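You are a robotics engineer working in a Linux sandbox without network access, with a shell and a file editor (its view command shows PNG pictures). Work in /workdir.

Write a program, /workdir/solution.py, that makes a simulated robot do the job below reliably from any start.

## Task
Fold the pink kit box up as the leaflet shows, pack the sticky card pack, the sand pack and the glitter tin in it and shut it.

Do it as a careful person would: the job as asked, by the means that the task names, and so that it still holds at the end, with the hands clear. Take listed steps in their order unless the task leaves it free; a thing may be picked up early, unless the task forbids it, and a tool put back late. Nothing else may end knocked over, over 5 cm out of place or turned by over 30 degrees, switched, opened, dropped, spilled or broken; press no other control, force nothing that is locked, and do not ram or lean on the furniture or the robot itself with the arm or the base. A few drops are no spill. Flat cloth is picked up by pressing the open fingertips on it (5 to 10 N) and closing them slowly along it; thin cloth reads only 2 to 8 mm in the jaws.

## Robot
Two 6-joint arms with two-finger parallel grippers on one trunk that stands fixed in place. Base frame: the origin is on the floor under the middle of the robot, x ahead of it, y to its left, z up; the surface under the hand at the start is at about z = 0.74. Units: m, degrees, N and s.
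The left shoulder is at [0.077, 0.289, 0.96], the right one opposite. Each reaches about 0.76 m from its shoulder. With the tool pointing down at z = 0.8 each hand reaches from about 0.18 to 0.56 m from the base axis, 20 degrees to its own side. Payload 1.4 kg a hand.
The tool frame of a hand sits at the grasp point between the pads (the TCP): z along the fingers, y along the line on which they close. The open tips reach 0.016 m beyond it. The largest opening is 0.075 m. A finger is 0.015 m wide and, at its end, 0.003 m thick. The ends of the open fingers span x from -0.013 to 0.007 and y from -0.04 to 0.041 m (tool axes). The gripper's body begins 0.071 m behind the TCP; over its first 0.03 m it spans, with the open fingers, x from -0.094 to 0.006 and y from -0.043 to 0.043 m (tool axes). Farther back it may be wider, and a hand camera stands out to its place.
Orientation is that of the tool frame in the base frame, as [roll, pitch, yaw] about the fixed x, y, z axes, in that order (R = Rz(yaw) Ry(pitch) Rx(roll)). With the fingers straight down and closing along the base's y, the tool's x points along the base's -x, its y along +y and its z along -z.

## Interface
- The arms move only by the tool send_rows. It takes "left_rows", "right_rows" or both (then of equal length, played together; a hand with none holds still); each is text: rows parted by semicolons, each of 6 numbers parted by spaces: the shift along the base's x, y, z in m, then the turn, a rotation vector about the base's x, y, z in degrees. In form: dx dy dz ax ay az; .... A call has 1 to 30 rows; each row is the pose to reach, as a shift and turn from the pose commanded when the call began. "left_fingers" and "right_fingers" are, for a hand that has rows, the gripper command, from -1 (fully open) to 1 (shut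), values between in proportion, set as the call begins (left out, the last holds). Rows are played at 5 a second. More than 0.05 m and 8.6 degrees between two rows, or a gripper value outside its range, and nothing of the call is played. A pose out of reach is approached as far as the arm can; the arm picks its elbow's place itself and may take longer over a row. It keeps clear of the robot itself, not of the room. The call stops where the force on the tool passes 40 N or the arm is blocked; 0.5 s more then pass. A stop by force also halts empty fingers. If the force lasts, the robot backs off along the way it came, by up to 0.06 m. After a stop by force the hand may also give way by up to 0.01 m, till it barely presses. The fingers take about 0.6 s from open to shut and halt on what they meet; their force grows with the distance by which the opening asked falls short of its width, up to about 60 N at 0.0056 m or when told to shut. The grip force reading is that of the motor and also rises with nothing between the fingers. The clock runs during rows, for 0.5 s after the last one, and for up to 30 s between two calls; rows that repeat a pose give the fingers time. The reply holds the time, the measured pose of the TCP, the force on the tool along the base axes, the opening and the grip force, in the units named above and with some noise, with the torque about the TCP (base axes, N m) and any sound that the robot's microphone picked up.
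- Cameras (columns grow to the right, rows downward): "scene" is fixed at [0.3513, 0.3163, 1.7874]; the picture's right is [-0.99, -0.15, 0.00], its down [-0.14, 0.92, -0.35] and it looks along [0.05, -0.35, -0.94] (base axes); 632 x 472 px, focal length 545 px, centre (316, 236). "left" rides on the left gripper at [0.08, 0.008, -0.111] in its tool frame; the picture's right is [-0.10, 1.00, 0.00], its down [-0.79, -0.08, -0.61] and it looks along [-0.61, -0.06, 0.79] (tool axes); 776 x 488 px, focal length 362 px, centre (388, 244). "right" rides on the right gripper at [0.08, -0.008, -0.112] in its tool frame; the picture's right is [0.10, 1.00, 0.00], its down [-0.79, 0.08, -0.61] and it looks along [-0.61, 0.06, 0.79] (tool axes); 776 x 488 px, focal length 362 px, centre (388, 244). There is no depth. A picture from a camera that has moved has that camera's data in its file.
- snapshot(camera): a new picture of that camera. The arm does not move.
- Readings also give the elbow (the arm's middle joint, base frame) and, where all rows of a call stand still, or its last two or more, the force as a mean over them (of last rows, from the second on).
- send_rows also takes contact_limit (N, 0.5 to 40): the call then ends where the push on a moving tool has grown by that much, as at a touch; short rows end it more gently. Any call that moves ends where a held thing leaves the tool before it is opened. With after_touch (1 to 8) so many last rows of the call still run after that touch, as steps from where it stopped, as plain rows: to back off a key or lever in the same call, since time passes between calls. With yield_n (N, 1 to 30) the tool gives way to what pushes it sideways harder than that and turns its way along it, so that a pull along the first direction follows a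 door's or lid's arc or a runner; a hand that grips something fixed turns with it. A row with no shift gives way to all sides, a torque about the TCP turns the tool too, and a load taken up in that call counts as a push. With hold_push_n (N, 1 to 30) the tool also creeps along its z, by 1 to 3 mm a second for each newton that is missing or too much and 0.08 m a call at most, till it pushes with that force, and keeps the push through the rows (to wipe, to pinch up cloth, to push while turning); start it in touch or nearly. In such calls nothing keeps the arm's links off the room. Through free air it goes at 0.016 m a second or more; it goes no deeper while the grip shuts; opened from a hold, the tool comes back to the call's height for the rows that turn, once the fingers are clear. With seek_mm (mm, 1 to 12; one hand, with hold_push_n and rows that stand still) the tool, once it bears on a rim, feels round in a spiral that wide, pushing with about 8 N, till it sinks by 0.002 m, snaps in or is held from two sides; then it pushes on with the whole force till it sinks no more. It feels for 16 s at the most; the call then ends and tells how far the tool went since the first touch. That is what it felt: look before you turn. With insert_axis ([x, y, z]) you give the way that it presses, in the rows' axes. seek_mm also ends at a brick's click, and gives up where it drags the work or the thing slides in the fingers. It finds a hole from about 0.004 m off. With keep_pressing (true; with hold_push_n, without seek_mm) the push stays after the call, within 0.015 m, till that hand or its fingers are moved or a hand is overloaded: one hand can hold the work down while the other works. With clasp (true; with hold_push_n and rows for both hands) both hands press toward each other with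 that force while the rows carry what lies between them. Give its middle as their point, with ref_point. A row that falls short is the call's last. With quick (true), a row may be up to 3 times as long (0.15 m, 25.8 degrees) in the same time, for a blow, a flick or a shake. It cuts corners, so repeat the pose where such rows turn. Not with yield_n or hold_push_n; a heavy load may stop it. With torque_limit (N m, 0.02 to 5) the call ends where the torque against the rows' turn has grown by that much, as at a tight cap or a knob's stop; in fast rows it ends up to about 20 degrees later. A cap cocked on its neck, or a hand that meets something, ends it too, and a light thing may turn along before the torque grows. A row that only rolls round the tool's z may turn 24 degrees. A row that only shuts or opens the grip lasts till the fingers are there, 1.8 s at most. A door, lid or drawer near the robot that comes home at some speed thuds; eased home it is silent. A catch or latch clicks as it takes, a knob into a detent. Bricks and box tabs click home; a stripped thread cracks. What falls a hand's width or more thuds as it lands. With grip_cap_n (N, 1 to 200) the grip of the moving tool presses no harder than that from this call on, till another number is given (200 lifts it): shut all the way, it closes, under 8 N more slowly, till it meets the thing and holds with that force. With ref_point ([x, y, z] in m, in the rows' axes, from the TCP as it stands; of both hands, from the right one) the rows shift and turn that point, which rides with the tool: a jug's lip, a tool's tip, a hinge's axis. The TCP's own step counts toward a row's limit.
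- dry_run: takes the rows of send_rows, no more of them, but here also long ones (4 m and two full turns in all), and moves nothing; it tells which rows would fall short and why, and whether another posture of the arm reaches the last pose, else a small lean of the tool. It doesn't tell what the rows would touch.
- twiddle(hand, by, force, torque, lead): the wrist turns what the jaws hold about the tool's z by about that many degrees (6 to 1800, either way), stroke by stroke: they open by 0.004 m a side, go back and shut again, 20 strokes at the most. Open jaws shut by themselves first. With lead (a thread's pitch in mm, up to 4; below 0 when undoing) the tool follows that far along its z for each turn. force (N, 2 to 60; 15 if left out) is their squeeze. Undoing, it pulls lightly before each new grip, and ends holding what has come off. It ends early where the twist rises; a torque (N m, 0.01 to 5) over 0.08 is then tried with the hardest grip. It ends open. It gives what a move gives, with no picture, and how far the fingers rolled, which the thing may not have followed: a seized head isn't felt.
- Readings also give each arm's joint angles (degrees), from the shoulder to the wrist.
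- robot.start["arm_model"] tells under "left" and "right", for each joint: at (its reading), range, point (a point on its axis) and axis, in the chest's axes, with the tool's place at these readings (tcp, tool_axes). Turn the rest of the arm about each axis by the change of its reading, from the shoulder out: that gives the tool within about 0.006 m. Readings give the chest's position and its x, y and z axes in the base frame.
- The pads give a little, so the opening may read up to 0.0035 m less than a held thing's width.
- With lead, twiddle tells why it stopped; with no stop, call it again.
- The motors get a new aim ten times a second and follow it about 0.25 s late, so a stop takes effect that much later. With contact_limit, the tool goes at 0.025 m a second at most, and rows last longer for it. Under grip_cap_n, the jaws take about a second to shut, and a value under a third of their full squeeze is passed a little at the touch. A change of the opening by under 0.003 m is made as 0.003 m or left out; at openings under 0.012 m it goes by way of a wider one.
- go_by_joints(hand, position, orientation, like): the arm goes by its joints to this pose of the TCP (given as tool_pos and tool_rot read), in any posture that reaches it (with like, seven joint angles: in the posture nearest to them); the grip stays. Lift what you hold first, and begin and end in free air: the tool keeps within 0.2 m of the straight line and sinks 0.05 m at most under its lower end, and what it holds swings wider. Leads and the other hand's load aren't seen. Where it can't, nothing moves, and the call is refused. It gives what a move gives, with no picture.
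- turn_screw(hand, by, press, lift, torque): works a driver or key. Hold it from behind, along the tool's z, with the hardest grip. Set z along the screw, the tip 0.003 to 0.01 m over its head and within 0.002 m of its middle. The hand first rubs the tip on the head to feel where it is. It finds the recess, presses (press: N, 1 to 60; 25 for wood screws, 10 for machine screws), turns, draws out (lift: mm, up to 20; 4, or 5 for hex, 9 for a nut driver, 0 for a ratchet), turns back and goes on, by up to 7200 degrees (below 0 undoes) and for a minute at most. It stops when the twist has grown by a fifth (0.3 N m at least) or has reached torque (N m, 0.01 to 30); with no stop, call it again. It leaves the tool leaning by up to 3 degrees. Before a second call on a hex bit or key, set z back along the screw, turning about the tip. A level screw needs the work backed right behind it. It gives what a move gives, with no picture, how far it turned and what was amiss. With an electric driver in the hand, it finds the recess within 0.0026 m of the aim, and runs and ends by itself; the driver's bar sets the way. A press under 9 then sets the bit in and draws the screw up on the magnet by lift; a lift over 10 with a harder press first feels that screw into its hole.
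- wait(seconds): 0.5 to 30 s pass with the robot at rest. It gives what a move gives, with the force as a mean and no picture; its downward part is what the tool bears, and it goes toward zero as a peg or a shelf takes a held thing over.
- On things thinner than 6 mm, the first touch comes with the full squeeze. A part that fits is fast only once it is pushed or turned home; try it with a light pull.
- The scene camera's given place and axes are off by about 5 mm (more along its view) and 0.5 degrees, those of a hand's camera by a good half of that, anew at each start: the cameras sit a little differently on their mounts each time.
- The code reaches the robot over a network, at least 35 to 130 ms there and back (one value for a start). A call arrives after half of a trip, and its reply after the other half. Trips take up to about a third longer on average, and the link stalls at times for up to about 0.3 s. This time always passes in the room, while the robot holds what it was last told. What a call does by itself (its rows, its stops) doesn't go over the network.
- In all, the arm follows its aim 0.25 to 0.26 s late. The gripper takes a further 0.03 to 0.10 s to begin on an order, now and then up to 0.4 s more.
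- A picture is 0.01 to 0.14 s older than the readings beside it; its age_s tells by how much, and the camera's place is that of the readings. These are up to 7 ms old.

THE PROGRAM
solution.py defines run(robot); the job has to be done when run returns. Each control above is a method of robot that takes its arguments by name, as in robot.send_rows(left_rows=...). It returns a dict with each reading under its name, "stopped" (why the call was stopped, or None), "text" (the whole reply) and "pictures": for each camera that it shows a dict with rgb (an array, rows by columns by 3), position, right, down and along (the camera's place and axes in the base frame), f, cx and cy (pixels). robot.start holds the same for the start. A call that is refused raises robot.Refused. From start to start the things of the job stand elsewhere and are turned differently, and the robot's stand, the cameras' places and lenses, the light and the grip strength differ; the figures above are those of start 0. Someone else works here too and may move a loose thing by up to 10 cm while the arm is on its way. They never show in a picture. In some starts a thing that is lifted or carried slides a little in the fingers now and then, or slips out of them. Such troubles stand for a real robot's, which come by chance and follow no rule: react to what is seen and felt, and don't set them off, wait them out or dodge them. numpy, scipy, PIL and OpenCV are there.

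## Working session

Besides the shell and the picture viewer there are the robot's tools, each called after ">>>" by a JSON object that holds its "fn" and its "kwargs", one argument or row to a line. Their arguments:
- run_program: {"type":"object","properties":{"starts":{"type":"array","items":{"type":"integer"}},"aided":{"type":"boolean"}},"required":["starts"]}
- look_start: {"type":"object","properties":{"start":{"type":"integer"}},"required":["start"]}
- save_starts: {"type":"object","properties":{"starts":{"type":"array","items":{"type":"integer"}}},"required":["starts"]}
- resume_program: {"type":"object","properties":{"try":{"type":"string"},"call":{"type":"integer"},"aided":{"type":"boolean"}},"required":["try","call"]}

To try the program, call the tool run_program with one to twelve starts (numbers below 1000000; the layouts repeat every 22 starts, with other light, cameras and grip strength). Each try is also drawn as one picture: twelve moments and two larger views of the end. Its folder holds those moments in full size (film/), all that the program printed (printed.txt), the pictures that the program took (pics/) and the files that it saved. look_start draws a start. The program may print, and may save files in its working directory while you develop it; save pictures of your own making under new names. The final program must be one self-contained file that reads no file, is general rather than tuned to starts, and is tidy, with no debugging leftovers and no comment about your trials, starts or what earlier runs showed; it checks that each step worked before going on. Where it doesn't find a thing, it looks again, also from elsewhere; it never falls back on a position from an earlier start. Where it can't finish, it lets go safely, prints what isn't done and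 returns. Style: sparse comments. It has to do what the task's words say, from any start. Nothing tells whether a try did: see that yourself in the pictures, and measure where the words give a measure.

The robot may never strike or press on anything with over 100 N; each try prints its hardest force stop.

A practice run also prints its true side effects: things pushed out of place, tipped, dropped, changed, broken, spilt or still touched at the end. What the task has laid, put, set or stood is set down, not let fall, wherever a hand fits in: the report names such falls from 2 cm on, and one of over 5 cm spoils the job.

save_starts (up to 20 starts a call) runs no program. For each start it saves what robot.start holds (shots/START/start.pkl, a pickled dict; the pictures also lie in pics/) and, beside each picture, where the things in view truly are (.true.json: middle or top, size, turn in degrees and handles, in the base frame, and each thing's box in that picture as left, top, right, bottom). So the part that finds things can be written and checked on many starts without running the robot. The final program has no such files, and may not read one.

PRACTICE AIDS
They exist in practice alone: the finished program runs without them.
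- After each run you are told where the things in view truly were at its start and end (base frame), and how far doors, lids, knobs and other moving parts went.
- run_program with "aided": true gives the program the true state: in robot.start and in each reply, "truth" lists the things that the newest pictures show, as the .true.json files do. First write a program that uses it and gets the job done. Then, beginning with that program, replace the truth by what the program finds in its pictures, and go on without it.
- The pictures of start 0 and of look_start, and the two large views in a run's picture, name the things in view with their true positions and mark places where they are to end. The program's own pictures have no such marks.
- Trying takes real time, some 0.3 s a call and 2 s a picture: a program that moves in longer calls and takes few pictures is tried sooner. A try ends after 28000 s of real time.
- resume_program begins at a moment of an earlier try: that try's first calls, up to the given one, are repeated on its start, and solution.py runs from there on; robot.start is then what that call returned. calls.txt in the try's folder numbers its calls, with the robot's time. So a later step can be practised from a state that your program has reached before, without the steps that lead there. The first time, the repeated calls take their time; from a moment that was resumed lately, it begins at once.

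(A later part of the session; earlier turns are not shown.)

```bash
cd /workdir && cat src/f_bench.py src/h_pack.py
```

```text
# The part of the table that the box may sweep, and the places for the work on it.
ZONE = np.array([[.15, -.36], [.61, .29]])
MIDDLE = (.415, -.015, 180)
WING_PLACE = {-1: (.48, -.01, 148), 1: (.49, .06, 172)}


def zoned(box, corners):
    """The box shifted by the least into the zone."""
    points = (box.centre + corners @ box.R.T)[:, :2]
    shift = (ZONE[0] - points.min(0)).clip(min=0) + (ZONE[1] - points.max(0)).clip(max=0)
    return Box(box.centre + np.r_[shift, 0], box.R, box.angles)


class Bench:
    """The arms at the table: their ways through free air, their looks and their touches."""

    def __init__(self, robot):
        self.link = Link(robot)
        self.arms = self.left, self.right = [Arm(self.link, hand) for hand in SIDE]
        self.sight = Sight(self.link, self.arms)
        self.box, self.changed, self.items = None, set(), {}
        self.random = np.random.default_rng(0)

    def other(self, arm):
        return self.left if arm is self.right else self.right

    def resting(self, arm):
        axes = frame([.13, -.4 * SIDE[arm.hand], -.9], np.array([-.3, SIDE[arm.hand], 0]))
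        return Aim([.33, .3 * SIDE[arm.hand], .95], axes, point=ZERO)

    def aside(self, arm):
        return Aim([.25, .52 * SIDE[arm.hand], .97], DOWN, point=ZERO)

    def way(self, arm, aim, gap):
        """Joint angles that lead to the aim clear of everything."""
        beside, ends = self.other(arm).body(), [arm.wanted, arm.solve(aim)]

        def clearances(q):
            points = arm.body(q, gap)
            box = np.min(self.box.distance(points) - RADII) if self.box else 1
            return points, np.array([room(points) + .01, np.min(points[:, 2] - RADII) - TABLE - .015,
                                     apart(points, beside) - .015, box])
        tight = [clearances(q) for q in ends]

        @cache
        def clear(a, b):
            count = int(abs(nodes[b] - nodes[a]).max() / 2) + 2
            for t in self.random.permutation(count + 1) / count:
                points, gaps = clearances(nodes[a] + (nodes[b] - nodes[a]) * t)
                need = np.min([least - .002 + .12 * norm(points - at)[:FINGERS].min() for at, least in tight], 0)
                if np.any(gaps < need.clip(max=.014)):
                    return False
            return True
        vias = [self.resting(arm), self.aside(arm)]
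        for end in (arm.aim, aim):
            vias += [end.lifted(40), end.lifted(90), end.back(45), end.back(45).lifted(60)]
            vias += [Aim(np.r_[end.p[:2] * part + arm_base(arm.hand)[:2] * (1 - part), z],
                         leaning(arm.hand, end.p, 25, 0, 0)) for part, z in product((.75, 1), (.9, 1))]
        nodes = ends + [q for q in map(arm.joints_for, vias) if within_limits(q)]
        others = range(2, len(nodes))
        routes = [(0, *middle, 1) for count in range(4) for middle in permutations(others, count)]
        lengths = cdist(nodes, nodes) + 15
        for route in sorted(routes, key=lambda route: lengths[route[:-1], route[1:]].sum()):
            if all(map(clear, route, route[1:])):
                return [nodes[k] for k in route[1:]]
        raise Failed('the %s hand has no free way' % arm.hand)

    def go(self, arm, aim, grip=None):
        arm.follow(self.way(arm, aim, max(arm.gap(), grip or 0)), aim, grip, grip_cap_n=200)

    def rest(self, *arms):
        for arm in arms:
            if norm(arm.aim.tcp() - self.resting(arm).p) > .03:
                self.go(arm, self.resting(arm))

    def expect(self, angles):
        self.box = self.box.bent(angles)
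        self.changed |= set(angles)

    def look(self, *arms, moved=4):
        """Finds the box again in these hands' pictures; None stands for the scene camera."""
        views = [self.sight.view(arm) for arm in arms]
        box = self.sight.find(self.box, views, self.changed, moved)
        if box is None and None not in arms:
            box = self.sight.find(self.box, views + [self.sight.view()], self.changed, 10)
        if box is None:
            raise Failed('the box isn\'t seen')
        self.box = box

    def inspect(self):
        self.rest(*self.arms)
        self.look(None, *self.arms, moved=8)
        self.changed.clear()

    def reach(self, arm, pose, grip=None):
        """Goes to a pose near the box and looks from there; follows the box if it has been moved."""
        for _ in range(3):
            self.go(arm, pose(), grip)
            self.look(arm)
            if norm(pose().p - arm.aim.p) < .02:
                return
        raise Failed('the box doesn\'t stay in its place')

    def land(self, arm, aim):
        """Lowers the fingers till they bear on what lies about at the aim; gives the aim at that height."""
        arm.move(aim.lifted(6))
        arm.settle()
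        arm.move(aim.lifted(-3.5), step=.003)
        for _ in range(5):
            height = arm.where()[2]
            if height - arm.aim.p[2] > .0016:
                return aim.lifted((height - aim.p[2]) * 1000 + .3)
            arm.move(arm.aim.lifted(-2))
        raise Failed('there is nothing under the fingers')

    def pinch(self, arm, least=1, most=5):
        arm.grip(0)
        if not least < arm.gap() < most:
            raise Failed('the %s hand missed its grip' % arm.hand)

    def release(self, arm, gap=26, back=55):
        arm.move(arm.aim.moved())
        arm.grip(gap, grip_cap_n=200)
        arm.move(arm.aim.back(back))

    def let_go(self):
        """Takes both hands off whatever they touch."""
        for arm in self.arms:
            with suppress(Failed):
                arm.forget()
                if self.box and np.min(self.box.distance(arm.body()) - RADII) < .02 or arm.aim.p[2] < TABLE + .06:
                    arm.move(arm.aim)
                    arm.grip(min(75, arm.gap() + 22), grip_cap_n=200)
                    arm.move(max([arm.aim.back(50), arm.aim.back(30).lifted(35), arm.aim.lifted(50)],
                                 key=lambda aim: arm.ease([aim]) > -3))
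        for arm in self.arms:
            with suppress(Failed):
                self.rest(arm)

    def find_blank(self):
        middle = Box.lying(.42, -.03, 0)
        for arm in (None, *self.arms):
            if arm:
                self.go(arm, self.resting(arm))
            view = self.sight.view(arm)
            box = search_box(view, middle, .24, range(0, 360, 5))
            box = fit_box(box, [view], np.r_[8, 8, FIXED[2:5], 4, FIXED[6:]], [np.repeat([5, 1.5 if arm else .3], 3)])[0]
            if share(box, [view]) > .5:
                self.box = box.level()
                self.sight.place_blank(self.box)
                self.sight.learn(view)
                return view
        raise Failed('the blank isn\'t seen')

    def viewpoints(self, arm, count):
        """Poses that show the blank, with joint angles as unlike as can be."""
        options, beside = [], self.other(arm).body()
        for x, y, distance, tilt, azimuth, roll in self.random.uniform(
                [-50, -80, .2, 0, -100, -100], [50, 170, .36, 55, 100, 100], (500, 6)):
            target = self.box.at((x, y, 0))
            aim = watching(arm.hand, target, distance, leaning(arm.hand, target, tilt, azimuth, roll))
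            q, points = arm.posed(aim, 75)
            if (arm.ease([aim], 75, beside) > 8 and np.min(points[:, 2] - RADII) > TABLE + .055
                    and points[len(HAND) - 1, 2] > TABLE + .62 * distance):
                options.append((q, aim))
        chosen = [max(options, key=lambda option: option[1].p[2] - .2 * option[1].R[2, 2])]
        while len(chosen) < count:
            chosen.append(max(options, key=lambda option: min(norm((option[0] - q) * [2, 2, 2, 1, 1, .6]) for q, _ in chosen)))
        return [aim for _, aim in chosen]

    def survey(self):
        for arm in self.arms:
            self.go(arm, self.aside(arm), 75)
        for arm in self.arms:
            self.sight.view(arm)
        self.find_blank()
        for arm in self.arms:
            views, learned = [], 0
            for aim in self.viewpoints(arm, 11):
                with suppress(Failed):
                    self.go(arm, aim)
                    arm.settle()
                    views.append(self.sight.view(arm))
                    if self.sight.learn(views[-1]):
                        learned += 1
                    else:
                        self.go(arm, self.aside(arm))
                        self.find_blank()
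                if learned == 7:
                    break
            if learned < 4:
                raise Failed('the %s hand\'s camera doesn\'t show the blank' % arm.hand)
            self.sight.learn_mount(arm, views)
            self.box = self.sight.blank(self.sight.state)
            self.go(arm, self.aside(arm))


# Where the items wait while the box is folded, and their places in it: x and y in mm, and their turn.
WAITING = [(.3, .39), (.41, .38), (.33, .5), (.44, .49), (.34, -.45), (.45, -.46), (.33, -.56)]
SLOTS = {SAND: (40, 6, 90), CARDS: (-25, -16, 0), TIN: (-26, 38, 0)}


def holding(place, spin, lean, tilt=0):
    """The fingers round an item that lies at x, y, its yaw and its floor."""
    x, y, yaw, floor = place
    return Aim([x, y, floor + .0045 + .003 * abs(sin(lean)) + .028 * abs(sin(tilt))],
               rot_z(yaw + spin) @ rot_x(tilt) @ rot_y(lean) @ frame(-UP, X))


def item_balls(name, place):
    """Balls of the item's height that fill it."""
    length, width, height = ITEMS[name][0]
    reach = np.subtract([length, width], height) / (2.8 if name == TIN else 2)
    points = np.array(list(product(np.linspace(-1, 1, 6) * reach[0], np.linspace(-1, 1, 4) * reach[1], [height / 2])))
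    return points @ rot_z(place[2]).T / 1000 + [*place[:2], place[3]]


class Job(Folder):
    """Moves the items, and takes the steps in their order."""

    def spot(self, name, view, centre, reach):
        """Looks for an item on the table and in the box."""
        for floor in (TABLE, TABLE + CARD / 1000):
            found = search_item(view, name, np.array(centre), reach, floor)
            if found:
                inside = np.all(abs(self.box.local(np.r_[found[:2], floor])[:2]) < (76, 69))
                self.items[name] = (*found, TABLE + inside * CARD / 1000)
                return True
        return False

    def peer(self, at, arms):
        """A hand's picture of a place on the table."""
        target, options = np.r_[at[:2], TABLE], []
        for arm, distance, tilt, azimuth, roll in product(arms, (.24, .3), (0, 15, 30), (0, -60, 60), (0, -50, 50)):
            aim = watching(arm.hand, target, distance, leaning(arm.hand, target, tilt, azimuth, roll))
            ease = arm.ease([aim], 75, self.other(arm).body(), 0)
            if ease > 0:
                room_left = np.min(self.box.distance(arm.posed(aim, 75)[1]) - RADII)
                options.append((min(ease, 12, 400 * room_left) - tilt / 8 - 30 * distance - abs(roll) / 40, arm, aim))
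        if not options:
            raise Failed('no hand can look there')
        _, arm, aim = best(options)
        self.go(arm, aim, 75)
        arm.settle()
        return self.sight.view(arm)

    def nearest(self, at):
        return self.left if at[1] > -.05 else self.right

    def locate(self, name):
        """Finds an item, from close by if it was seen before, else from all sides; ends with a close look."""
        for _ in range(2):
            if name in self.items:
                at = self.items.pop(name)
                if self.spot(name, self.peer(at, [self.nearest(at)]), at[:2], .12) and norm(np.subtract(self.items[name], at)[:2]) < .06:
                    return
            if name not in self.items:
                self.search(name)
        if name not in self.items:
            raise Failed('the %s isn\'t seen' % name)

    def search(self, name):
        for arm in self.arms:
            self.go(arm, self.aside(arm))
        if self.spot(name, self.sight.view(), (.44, 0), (.26, .56)):
            return
        for at in product((.35, .52), (.3, 0, -.3, .48, -.5)):
            with suppress(Failed):
                view = self.peer(at, [self.nearest(at)])
                self.go(view.arm, self.aside(view.arm))
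                if self.spot(name, view, at, .16):
                    return

    def clearance(self, name, points, radii):
        """How far these balls keep from the box and the other items."""
        gaps = [np.min(cdist(points, item_balls(other, place)) - radii[:, None]) - .009
                for other, place in self.items.items() if other != name]
        return min(gaps + [np.min(self.box.distance(points) - radii) if self.angle('left side') > 30 else 1])

    def item_route(self, name, arm, grasp, goal):
        """Places that carry the item to its goal as low as it can go, with their merit."""
        start, found = np.array(self.items[name]), (-np.inf, None)
        vias = [(start + goal)[:2] / 2] + [self.box.at((x, y, 0))[:2] for x, y in product((145, -145), (30, 120))]
        for via, pace in product(vias, (1, .4, 2.5)):
            legs = np.cumsum([0, norm(via - start[:2]), norm(goal[:2] - via)])
            merit, route = -15 * legs[2], []
            for t in np.linspace(0, 1, int(legs[2] / .025 + abs(goal[2] - start[2]) / 20) + 3):
                place = np.array([*(np.interp(t * legs[2], legs, each) for each in zip(start, via, goal)),
                                  start[2] + (goal[2] - start[2]) * t ** pace, TABLE])
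                for lift in (.03, .062, .1, .14, .18, None):
                    if lift is None or merit - 100 * lift < found[0]:
                        break
                    aim = holding(place + [0, 0, 0, lift], *grasp)
                    if arm.ease([aim], ITEMS[name][0][1], least=0) > 0 and self.clearance(
                            name, np.vstack([arm.posed(aim, ITEMS[name][0][1])[1], item_balls(name, place + [0, 0, 0, lift])]),
                            np.r_[RADII, [.009] * 24]) > .009:
                        route.append(place + [0, 0, 0, lift])
                        break
                if not route or norm(route[-1][:3] - place[:3]) > 0:
                    break
            else:
                route = np.array(route)
                route[:, 3] = np.max([np.r_[route[1:, 3], 0], route[:, 3], np.r_[0, route[:-1, 3]]], 0)
                found = best([found, (merit - 100 * (route[:, 3].max() - TABLE), route)])
        return found

    def transfer_plan(self, name, goals):
        """The best hand, grasp and route that take the item to one of the goals."""
        place, width = self.items[name], ITEMS[name][0][1]
        options = []
        for arm, spin, lean, tilt in product(
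                self.arms, range(0, 360, 30 if name == TIN else 180), (0, 12, 24, 36, -12), (0, 10, -10)):
            pick = holding(place, spin, lean, tilt)
            ease = min(arm.ease([pick, pick.lifted(35)], width + 18, least=0), 12)
            if ease <= 0:
                continue
            ease = min(ease, 8 + 1000 * self.clearance(name, arm.posed(pick, width + 14)[1], RADII))
            for merit, (x, y, yaw, floor) in goals:
                for change in np.arange(-270, 271, 30) if yaw is None else (yaw - place[2]) % 180 + np.array([-360, -180, 0, 180]):
                    goal = np.array([x, y, place[2] + change, floor])
                    put = holding(goal, spin, lean)
                    value = merit - abs(lean) / 8 - abs(tilt) / 2 - abs(change) / 50
                    if abs(change) <= 270 and (end := arm.ease([put, put.lifted(60)], width, least=0)) > 0:
                        end = min(end, 8 + 1000 * self.clearance(name, arm.posed(put, width + 7)[1], RADII))
                        options.append((value + min(ease, end), arm, (spin, lean), tilt, goal))
        for _, arm, grasp, tilt, goal in ranked(options)[:12]:
            route = self.item_route(name, arm, grasp, goal)[1]
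            if route is not None:
                return arm, grasp, tilt, goal, route
        return None

    def transfer(self, name, goals):
        plan = self.transfer_plan(name, goals)
        if plan is None:
            raise Failed('no hand can take the %s there' % name)
        arm, grasp, tilt, goal, route = plan
        width, place = ITEMS[name][0][1], self.items[name]
        self.rest(self.other(arm))
        self.go(arm, holding(route[0], *grasp, tilt).lifted(15), min(75, width + 24))
        arm.settle()
        if self.spot(name, self.sight.view(arm), place[:2], .12):
            seen = np.array(self.items[name])
            seen[2] = place[2] + (name != TIN) * wrap(2 * (seen[2] - place[2])) / 2
            if norm((seen - place)[:2]) > .02 or abs(seen[2] - place[2]) > 12:
                raise Failed('the %s has been moved' % name)
            place = seen
        pick = holding(place, *grasp, tilt)
        arm.move(pick.lifted(26), grip=min(75, width + 18))
        arm.settle()
        arm.move(pick, step=.012)
        arm.grip(0, grip_cap_n=14)
        self.pinch(arm, width - 6, width + 5)
        try:
            arm.move(pick.lifted(15), *[holding(each, *grasp) for each in route], step=.03, holding=True)
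        finally:
            self.items[name] = (*arm.where()[:2], goal[2], goal[3])
        put = holding(goal, *grasp)
        arm.settle()
        arm.move(put.lifted(8), step=.015, holding=True)
        arm.settle()
        arm.move(put.lifted(-1), step=.004)
        arm.grip(width + 7, grip_cap_n=200)
        arm.move(put.lifted(60))
        self.items[name] = tuple(goal)

    def in_the_way(self):
        return [name for name in ITEMS if name not in self.items
                or ZONE[0, 1] - .06 < self.items[name][1] < ZONE[1, 1] + .06]

    def clear_table(self):
        name = self.in_the_way()[0]
        self.locate(name)
        if name in self.in_the_way():
            others = [place[:2] for other, place in self.items.items() if other != name]
            self.transfer(name, [(-15 * norm(np.subtract(at, self.items[name][:2])), (*at, None, TABLE)) for at in WAITING
                                 if at[1] * self.items[name][1] > -.02 and all(norm(np.subtract(at, each)) > .105 for each in others)])

    def unpacked(self):
        def packed(name):
            corners = self.box.local(footprint(name, *self.items[name][:3]))[:, :2]
            return np.all(corners > (-69, -52)) and np.all(corners < (69, 66))
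        return [name for name in SLOTS if name not in self.items or not packed(name)]

    def pack(self):
        name = self.unpacked()[0]
        self.bring(MIDDLE)
        self.locate(name)
        x, y, yaw = SLOTS[name]
        self.transfer(name, [(0, (*self.box.at((x, y, 0))[:2], None if name == TIN else self.box.yaw() + yaw, TABLE + CARD / 1000))])
        self.inspect()
        self.locate(name)

    def steps(self):
        """Each step: what it does, what is left of it, and how many tries it has."""
        return [
            ('put the items out of the way', self.clear_table, self.in_the_way, 9),
            ('fold the sides', self.fold_sides, self.open_sides, 9),
            ('fold the ears', self.fold_ears, self.open_ears, 9),
            ('lock the front wall', self.fold_front, lambda: not self.front_locked(), 4),
            ('raise the back wall', self.raise_back, lambda: self.angle('back wall') < 20, 3),
            ('fold the wings', self.fold_wings, self.open_wings, 6),
            ('fold the flap', self.fold_flap, lambda: self.angle('lid flap') < 55, 3),
            ('pack the items', self.pack, self.unpacked, 9),
            ('shut the lid', self.shut, lambda: not self.is_shut(), 3)]

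    def attempt(self, step):
        try:
            step()
        except Failed:
            self.let_go()
        with suppress(Failed):
            self.inspect()

    def work(self):
        """Gives the steps that aren't done."""
        steps = self.steps()
        for k, (_, step, left, tries) in enumerate(steps):
            for _ in range(tries):
                if left():
                    self.attempt(step)
            if left():
                return [name for name, *_ in steps[k:]]
        return []


def run(robot):
    job = Job(robot)
    left = [name for name, *_ in job.steps()]
    try:
        job.survey()
        left = job.work()
    except (Failed, robot.Refused) as trouble:
        print('Stopped:', trouble)
        with suppress(robot.Refused):
            job.let_go()
    print('Not done: ' + ', '.join(left) if left else 'The box is folded, packed and shut.')
```

```bash
cd /workdir && cat src/g_fold.py; cat mock.py
```

```text
LEANS = [(0, 0), *product((18, 36), (0, -45, 45, -90, 90))]


def best(options):
    return max(options, key=lambda option: option[0], default=(-np.inf, None))


def ranked(options):
    return sorted(options, key=lambda option: -option[0])


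def offset(box, goal):
    """How far the box is from a place; up to 1 it is there."""
    return max(norm(box.centre[:2] - goal[:2]) / .018, abs(wrap(box.yaw() - goal[2])) / 5)


class Carrier(Bench):
    """Takes the box by a wall and turns it to where the hands can work on it."""

    def corners(self):
        return self.box.local(np.vstack(self.box.outlines())) / 1000

    def places(self):
        corners = self.corners()
        boxes = [Box.lying(*place, self.box.angles) for place in product(
            np.arange(.35, .54, .03), np.arange(-.13, .13, .04), range(-180, 180, 15))]
        return [box for box in boxes + [self.box] if norm(zoned(box, corners).centre - box.centre) < .003]

    def route(self, grip, goals):
        """The way to the best of the goals on which the hand can keep its grip, with its merit."""
        start, corners, beside = self.box, self.corners(), self.other(grip.arm).body()
        options = []
        for merit, goal in goals:
            spin, shift = wrap(goal.yaw() - start.yaw()), goal.centre - start.centre
            options += [(merit - abs(each) / 40 - 15 * norm(shift), each, shift) for each in (spin, spin % -360, spin % 360)]
        for merit, spin, shift in ranked(options):
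            def at(t):
                return zoned(Box(start.centre + shift * t, rot_z(spin * t) @ start.R, start.angles), corners)
            steps = np.linspace(0, 1, int(max(abs(spin) / 6, norm(shift) / .02)) + 2)
            if grip.arm.ease((grip.pose(at(t)).lifted(10) for t in steps[:0:-1]), 5, beside, 0) > 0:
                return merit, [at(t) for t in steps]
        return -np.inf, None

    def carry(self, grip, goals):
        route, arm = self.route(grip, goals)[1], grip.arm
        if route is None:
            raise Failed('the box can\'t be carried on')
        if offset(self.box, (*route[-1].centre[:2], route[-1].yaw())) > .3:
            lift = 6 if self.box.angles['back wall'] > 20 else 14
            self.box = route[len(route) // 2]
            arm.move(arm.aim.lifted(lift), *[grip.pose(box).lifted(lift) for box in route], step=.025, holding=True)
            self.box = route[-1]
            arm.settle()
            arm.move(grip.pose(self.box))

    def take(self, grip, press=0):
        arm = grip.arm
        self.reach(arm, lambda: grip.approach(self.box)[0], 30)
        _, before, around, shut = grip.approach(self.box)
        arm.move(before, grip=30 if around is shut else 26)
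        if around is not shut:
            arm.settle()
        arm.move(around, step=.015)
        if around is shut:
            arm.settle()
        else:
            arm.move(shut, grip=0, step=.005)
        self.pinch(arm, *((1, 5) if grip.s else (5, 12)))
        arm.move(grip.pose(self.box).pressing(press), step=.01)

    def grips(self):
        if self.box.angles['inner wall'] > 60:
            return [Grip(arm, 0, camera, 25) for arm, camera in product(self.arms, (1, -1))]
        return [Grip(arm, s, camera, lean) for arm, s, camera, lean in product(self.arms, NAME, (1, -1), (10, 27))
                if self.box.angles[NAME[s] + 'side'] > 9]

    def stroke(self, goals):
        options = [(self.route(grip, goals)[0] + ease / 3, grip) for grip in self.grips() if (ease := grip.ease(self.box)) > 0]
        grip = best(options)[1]
        if grip is None:
            raise Failed('no hand can take the box')
        self.take(grip)
        self.carry(grip, goals)
        self.release(grip.arm)
        self.inspect()

    def towards(self, goal):
        return [(-3 * offset(box, goal), box) for box in self.places()] + [(5, Box.lying(*goal, self.box.angles))]

    def bring(self, goal, slack=1):
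        for _ in range(5):
            if offset(self.box, goal) <= slack:
                return
            self.stroke(self.towards(goal))
        raise Failed('the box doesn\'t get to its place')

    def hold_at(self, goal):
        """The left hand takes the front wall and holds the box down at this place."""
        grip = Grip(self.left, 0, 1, 25)
        goals = [(0, Box.lying(*goal, self.box.angles))]
        if grip.ease(self.box) < 0 or self.route(grip, goals)[1] is None:
            self.bring(goal, 2)
        self.take(grip)
        self.carry(grip, goals)
        self.left.move(self.left.aim.pressing(6))
        return self.left.aim


class Folder(Carrier):
    """The folds, in the leaflet's order. Card springs back, so each is bent well past its angle."""

    def angle(self, crease):
        return self.box.angles[crease]

    def lever_plan(self, box):
        """The easiest way for one hand to lift a side's edge while the other holds the opposite side down."""
        options, found = [], (-np.inf, None)
        for arm, s, camera, lean in product(self.arms, NAME, (1, -1), (0, 12, -12, 25)):
            poses = lever_poses(box, s, camera, lean)
            cost = abs(lean) / 6 + 100 * max(0, .3 - poses[0].p[0]) + self.random.uniform(0, .5)
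            options.append((min(arm.ease(poses, 75, least=0), 14) - cost, Grip(arm, s, camera, lean), poses))
        for ease, grip, poses in ranked(options)[:5]:
            if ease <= max(found[0], -4):
                break
            holder, bodies = self.other(grip.arm), [grip.arm.posed(pose, 75)[1] for pose in poses[:4]]
            if any(points is None for points in bodies):
                continue
            for y, (tilt, azimuth), roll in product((0, -30, 30), LEANS, (0, -60, 60)):
                at = box.at((-93 * grip.s, y, 1.2))
                aim = Aim(at, leaning(holder.hand, at, tilt, azimuth, roll))
                value = min(holder.ease([aim, aim.lifted(50)], 0, least=0), ease) - abs(y) / 10
                if value > found[0]:
                    points = holder.posed(aim, 0)[1]
                    value = min(value, *(500 * apart(points, each) - 5 for each in bodies))
                    found = best([found, (value, (grip, box.local(at), box.R.T @ aim.R))])
        return found

    def drag(self):
        """Slides the flat blank under two fingertips to where it is easier to lift."""
        corners = self.corners()
        goals = [zoned(Box.lying(x, y, self.box.yaw()), corners) for x, y in product((.36, .41, .46), np.arange(-.16, .17, .04))]
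        goal = best((self.lever_plan(box)[0] - 15 * norm(box.centre - self.box.centre), box) for box in goals)[1]
        options = []
        for arm, y, (tilt, azimuth), roll in product(self.arms, (0, 150), LEANS, (0, -60, 60)):
            at = self.box.at((0, y, 1.2))
            aim = Aim(at, leaning(arm.hand, at, tilt, azimuth, roll))
            ease = arm.ease([aim, aim.lifted(60), aim.moved(goal.centre - self.box.centre)], 0, least=0)
            options.append((min(ease, 14) - tilt / 10 - y / 50, arm, (0, y, 1.2), self.box.R.T @ aim.R))
        _, arm, at, axes = best(options)
        self.reach(arm, lambda: self.box.aim(at, axes).lifted(60), 0)
        start, shift = self.land(arm, self.box.aim(at, axes)).pressing(9), goal.centre - self.box.centre
        push = start.force + unit(shift) * 5.4
        arm.move(start, start.moved(force=push), start.moved(shift, push), start.moved(shift), step=.012)
        self.box = Box(goal.centre, self.box.R)
        arm.move(arm.aim.lifted(60))

    def lever(self, grip, hold_at, hold_axes):
        """Lifts a side's edge with a fingertip, bends the opposite crease by it, and grips the raised side."""
        arm, holder, s = grip.arm, self.other(grip.arm), grip.s

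        def edge(point, tilt=8, force=ZERO):
            return on_edge(self.box, s, grip.camera, grip.lean, point, tilt, force)
        self.reach(holder, lambda: self.box.aim(hold_at, hold_axes).lifted(50), 0)
        held = self.land(holder, self.box.aim(hold_at, hold_axes)).pressing(18)
        holder.move(held)
        self.reach(arm, lambda: edge((128 * s, 0, 60)), 75)
        landed = self.land(arm, edge((128 * s, 0, -1.2)))
        arm.move(landed.lifted(-.3).moved(self.box.R[:, 0] * s * -.015), step=.003)
        touch = np.array([self.box.local(arm.where())[0], 0, self.box.local(landed.p)[2]])
        arm.take_aim(edge(touch, force=-3 * s * X))

        def lifting(angle, push=8):
            along, across = np.array([s * cos(angle), 0, sin(angle)]), np.array([-s * sin(angle), 0, cos(angle)])
            aim = edge(touch + (along - s * X) * 197.5, np.interp(angle, [12, 26], [8, 4]), across * min(1, angle / 20) - along * push)
            return aim, held.moved(force=held.force - .4 * aim.force * [1, 1, 0])
        self.link.together(arm, holder, [lifting(0)])
        self.link.together(arm, holder, map(lifting, np.r_[.6, 1.2, 2, 3.2, 4.6, np.linspace(7, 26, 9)]))
        self.link.wait(2)
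        slid = norm(arm.where() - arm.aim.p) > .01
        self.link.together(arm, holder, [lifting(12), lifting(10, 0), (edge(touch + (20 * s, 0, 35)), held)], step=.015)
        if slid:
            raise Failed('the fingertip slid off the blank\'s edge')
        arm.move(*[edge(swung(s, *at), 40) for at in ((8, 222), (1, 215), (1, 182), (10, 178), (20, 178), (31, 178))], step=.02)
        flat, opposite = self.box, NAME[-s] + 'side'
        arm.move(grip.pose(flat.tipped(opposite, 34), 12), step=.012, grip=0)
        self.link.wait(1.5)
        self.pinch(arm)
        self.box = flat.tipped(opposite, 34)
        holder.move(held.moved(), held.back(60))
        self.rest(holder)
        self.box = flat
        self.expect({opposite: 14, NAME[s] + 'side': 45})
        arm.move(*[grip.pose(flat.tipped(opposite, 34 * (1 - t)), 12 + 76 * t) for t in np.linspace(.2, 1, 5)], step=.02)

    def overfolding(self, grip):
        """The places where the hand can bend its side far over."""
        eases = [(grip.arm.ease([grip.pose(box, angle) for angle in (153, 120, 88)], 5, least=3), box) for box in self.places()]
        return [(min(ease, 14) - abs(wrap(box.yaw() - MIDDLE[2])) / 60, box) for ease, box in eases if ease > 3]

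    def gripping(self, s):
        """The places where a hand can get under this side."""
        grips = [grip for grip in self.grips() if grip.s == s]
        return [(ease, box) for box in self.places() if (ease := max(grip.ease(box) for grip in grips)) > 3]

    def open_sides(self):
        return [s for s in NAME if self.angle(NAME[s] + 'side') < 68]

    def fold_sides(self):
        grips = [grip for grip in self.grips() if grip.s in self.open_sides()]
        if grips:
            grip = best((ease + self.route(grip, self.overfolding(grip))[0], grip)
                        for grip in grips if (ease := grip.ease(self.box)) > 0)[1]
            if grip is None:
                return self.stroke(self.gripping(grips[0].s))
            self.take(grip)
        else:
            ease, plan = self.lever_plan(self.box)
            if ease < 2:
                self.drag()
                self.inspect()
                plan = self.lever_plan(self.box)[1]
            if plan is None:
                raise Failed('no hand can lift the blank\'s edge')
            grip = plan[0]
            self.lever(*plan)
        arm = grip.arm
        self.carry(grip, self.overfolding(grip))
        arm.move(*[grip.pose(self.box, angle).pressing(3) for angle in np.linspace(88, 151, 8)])
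        self.link.wait(3)
        arm.move(*[grip.pose(self.box, angle) for angle in np.linspace(151, 88, 5)])
        self.expect({NAME[grip.s] + 'side': 84})
        with suppress(Failed):
            self.carry(grip, self.gripping(-grip.s) if self.open_sides() else self.towards(MIDDLE))
        self.release(arm)

    def open_ears(self):
        return [(s, end) for end, s in product((1, -1), NAME) if self.angle(NAME[s] + END[end] + 'ear') < 72]

    def fold_ears(self):
        s, end = self.open_ears()[0]
        arm = self.right if end > 0 else self.left
        self.bring(MIDDLE)
        self.take(Grip(self.other(arm), s, -end, 30, -40 if end > 0 else 30), 8)

        def pushing(angle, off=5):
            return on_ear(self.box.bent({NAME[s] + 'side': 88}), s, end, angle, off)
        self.reach(arm, lambda: pushing(-11, 14).lifted(45), 0)
        arm.move(pushing(-11, 14), *map(pushing, np.linspace(-11, 159 + 2 * end, 18)))
        self.expect({NAME[s] + END[end] + 'ear': 90})
        self.link.wait(2.5)
        arm.move(*map(pushing, (135, 115, 95, 75)), pushing(75).lifted(50))
        self.release(self.other(arm))

    def front_locked(self):
        return self.angle('front wall') > 80 and self.angle('wall top') + self.angle('inner wall') > 165

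    def lift_under(self, holder, arm, axes, outside, inside, lift):
        """The holder lifts the box, the other hand's shut fingers go under its end, and the box is set down on them."""
        held = holder.aim
        self.reach(arm, lambda: self.box.aim((0, outside, 70), axes), 0)
        holder.move(held.lifted(lift), step=.02, holding=True)
        arm.move(self.box.aim((0, outside, 8), axes))
        arm.settle()
        arm.move(self.box.aim((0, inside, 8), axes))
        holder.move(held.moved(), held, step=.01)

    def fold_front(self):
        arm, holder = self.left, self.right
        self.bring(MIDDLE)
        self.take(Grip(holder, 1, 1, 30, 30), 8)
        self.lift_under(holder, arm, from_front(57), -195, -150, 40)
        arm.move(*[behind_front(self.box, angle) for angle in range(15, 91, 15)], step=.02)
        self.expect({'front wall': 86, 'wall top': 3, 'inner wall': 3})
        self.look(arm, holder, moved=3)
        for angle in range(0, 166, 15):
            aim, gap = rolling(self.box, angle)
            arm.move(aim, grip=gap, step=.006)
        aim = rolling(self.box, 180)[0]
        self.expect({'front wall': 89, 'wall top': 80, 'inner wall': 100})
        arm.move(aim.pressing(3), step=.006, grip=0, grip_cap_n=40)
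        arm.grip(0)
        arm.grip(0, grip_cap_n=20)
        for push in (10, 18, 24, 30):
            arm.move(aim.pressing(push), aim.pressing(push))
        self.release(arm, 30, 50)
        self.release(holder)

    def raise_back(self):
        arm = self.right
        self.hold_at(MIDDLE)
        self.lift_under(self.left, arm, from_behind(55, 25), 300, 255, 35)
        arm.move(*[behind_lid(self.box, *angles, 143, 1.6) for angles in (
            (12, 8), (30, 13), (45, 14), (60, 15), (75, 16), (90, 18), (70, 10))],
                 behind_lid(self.box, 45, 2, 143, 0), behind_lid(self.box, 28, 0, 143, 0), step=.025)
        self.expect({'back wall': 36, 'lid': 2})
        arm.move(arm.aim.back(50))
        self.release(self.left, 30, 50)

    def bend(self, pose, start, peak, rest):
        """The right hand takes a panel of the lid, bends it over and lets it come back."""
        arm = self.right
        self.reach(arm, lambda: pose(start).back(50), 32)
        arm.move(pose(start).back(35))
        arm.move(pose(start), step=.02)
        arm.settle()
        self.pinch(arm)
        arm.move(*map(pose, np.linspace(start, peak, 12)[1:]))
        self.link.wait(2.5)
        arm.move(*map(pose, np.linspace(peak, rest, 5)))
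        self.release(arm, 24, 45)

    def open_wings(self):
        return [s for s in NAME if self.angle(NAME[s] + 'lid wing') < 81]

    def fold_wings(self):
        s = self.open_wings()[0]
        wing = NAME[s] + 'lid wing'
        self.hold_at(WING_PLACE[s])
        self.bend(lambda angle: on_wing(self.box, s, angle), max(20, self.angle(wing)), 156, 88)
        self.expect({wing: 87})
        self.release(self.left, 30, 50)

    def fold_flap(self):
        self.hold_at(MIDDLE)
        self.bend(lambda angle: on_flap(self.box, np.interp(angle, [0, 90], [self.angle('back wall'), 20]), angle),
                  self.angle('lid flap'), 122, 70)
        self.expect({'lid flap': 69, 'back wall': 28})
        self.release(self.left, 30, 50)

    def shut(self):
        arm, backer = self.left, self.right
        self.bring(MIDDLE)
        self.reach(arm, lambda: on_rim(self.box, 40), 10)
        arm.move(self.land(arm, on_rim(self.box)).moved(force=self.box.R @ [0, 5, -20]))
        held = arm.aim
        self.reach(backer, lambda: spanning(self.box, self.angle('back wall') - 10, 0).back(50), 66)
        box = self.box
        backer.move(spanning(box, self.angle('back wall') - 10, 0))
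        backer.move(*[spanning(box, *angles, 4) for angles in ((45, 4), (60, 8), (75, 12), (90, 16), (90, 32), (90, 45))], step=.012)
        backer.move(backing(box, force=[0, -2, -4]), step=.008)
        self.expect({'back wall': 90, 'lid': 45})
        arm.move(held.moved(), on_rim(box, 10), on_rim(box, 14, -105), step=.015)
        above = tucking(box, 90, 135, 22, -9)
        arm.move(above.moved(box.R @ [0, -.07, .02]), grip=42)
        self.look(arm, moved=5)
        box, backed = self.box, backer.aim
        above = tucking(box, 90, 135, 22, -9)
        arm.move(above.lifted(20))
        arm.move(above, tucking(box, 89, 157, 20), step=.01)
        arm.settle()
        for angle, beyond, push in ((157, 8, 2), (157, 2, 4), (157, -4, 5), (162, -5, 5), (167, -5, 5), (168, 14, 0)):
            aim = tucking(box, 88, angle, beyond, push=push)
            self.link.together(arm, backer, [(aim if push else aim.pressing(3), backed.moved(force=box.R[:, 1] * -max(push, 1)))], .006)
        self.expect({'back wall': 89, 'lid': 88, 'lid flap': 92, 'wall top': 89, 'inner wall': 90})

        def pressing(up, push):
            return box.aim((0, -32, 46.2 + up), from_front(10), force=-UP * push, tip=finger_end(-22.5))
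        arm.move(pressing(14, 3), pressing(0, 8), pressing(0, 12), step=.005)
        self.link.wait(2)
        backer.move(backing(box, 84), backing(box, 84).back(50))
        arm.move(pressing(0, 0), pressing(50, 0), step=.015)

    def is_shut(self):
        return self.angle('back wall') > 83 and self.angle('back wall') + self.angle('lid') > 175
import sys,pickle,time,traceback,json
sys.path.insert(0,'/workdir')
from kit import *
import kit
np.set_printoptions(precision=2,suppress=True,linewidth=250)
class Rb:
    Refused=KeyError
    def __init__(s,k): s.start=pickle.load(open('/workdir/shots/%d/start.pkl'%(k%22),'rb'))
calls=[0,0]
def play(self,paths,grips=None,holding=False,**o):
    for a,p in paths.items():
        a.command=p[-1]
        if (grips or {}).get(a) is not None: a.g=grips[a]
    calls[0]+=1;calls[1]+=max(map(len,paths.values()))
Link.play=play;Link.wait=lambda s,t:None
Arm.joints=lambda s:getattr(s,'wanted',None) if hasattr(s,'wanted') else np.delete(s.link.last[s.hand+'_joint angles'],2)
Arm.force=lambda s:ZERO;Arm.gap=lambda s:getattr(s,'g',75)
Bench.look=lambda s,*a,**k:None;Bench.pinch=lambda s,*a:None
def land(s,arm,aim): arm.move(aim);return aim
Bench.land=land;Sight.view=lambda s,arm=None:type('V',(),{'arm':arm})
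def spot(s,name,v,c,r): s.items[name]=s.real[name];return True
Job.spot=spot
def transfer(s,name,goals,f=Job.transfer): f(s,name,goals);s.real[name]=s.items[name]
Job.transfer=transfer
def lever(s,g,*a,f=Job.lever): s.notes.append('lever(%s %d %d %d)'%(g.arm.hand[0],g.s,g.camera,g.lean));x=s.box;w=g.arm.where;g.arm.where=lambda:g.arm.aim.p+x.R[:,0]*g.s*.008*(norm(g.arm.aim.force)<1);f(s,g,*a);del g.arm.where
Job.lever=lever
def carry(s,g,goals,f=Job.carry): f(s,g,goals);s.notes.append('%s%d(%.0f %.0f %.0f)'%(g.arm.hand[0],g.s,*s.box.centre[:2]*100,s.box.yaw()))
Job.carry=carry
def drag(s,f=Job.drag): f(s);s.notes.append('DRAG(%.0f %.0f)'%tuple(s.box.centre[:2]*100))
Job.drag=drag
def attempt(s,step):
    t=time.time()
    try: step();s.inspect()
    except Failed as e:
        s.notes.append('\n  FAIL %s %s'%(e,'>'.join('%s:%d'%(f.name,f.lineno) for f in traceback.extract_tb(e.__traceback__)[1:] if f.filename.endswith('kit.py'))));s.let_go();s.fails+=1
        if s.fails>2: raise
    if time.time()-t>8: s.notes.append('%s %.0fs'%(step.__name__,time.time()-t))
Job.attempt=attempt
def layout(k):
    T={t['name']:t for t in json.load(open('/workdir/shots/%d/pics/000_scene.true.json'%k))['things']}
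    for c in('left','right'): T.update({t['name']:t for t in json.load(open('/workdir/shots/%d/pics/000_%s.true.json'%(k,c)))['things']})
    D={SAND:(.4,.3,0),CARDS:(.4,-.3,0),TIN:(.5,.3,0)}
    return (*T['pink kit box']['centre'][:2],T['pink kit box']['yaw']),{n:(*T[n]['centre'][:2],T[n]['yaw'],TABLE) if n in T else (*D[n],TABLE) for n in ITEMS}
def trial(k,box=None,upto=None):
    j=Job(Rb(k));b,j.real=layout(k%22);j.box=Box.lying(*(box or b));j.notes=[];j.fails=0;t=time.time();calls[:]=0,0
    if upto: st=j.steps();j.steps=lambda:st[upto[0]:upto[1]]
    try:
        for a in j.arms: j.go(a,j.aside(a))
        left=j.work()
    except Failed: left='gave up'
    print(k,np.array(box or b),left,calls,'%.0fs'%(time.time()-t),*j.notes,flush=True)
if __name__=='__main__':
    for k in eval(sys.argv[1]): trial(k,upto=eval(sys.argv[2]) if len(sys.argv)>2 else None)
```

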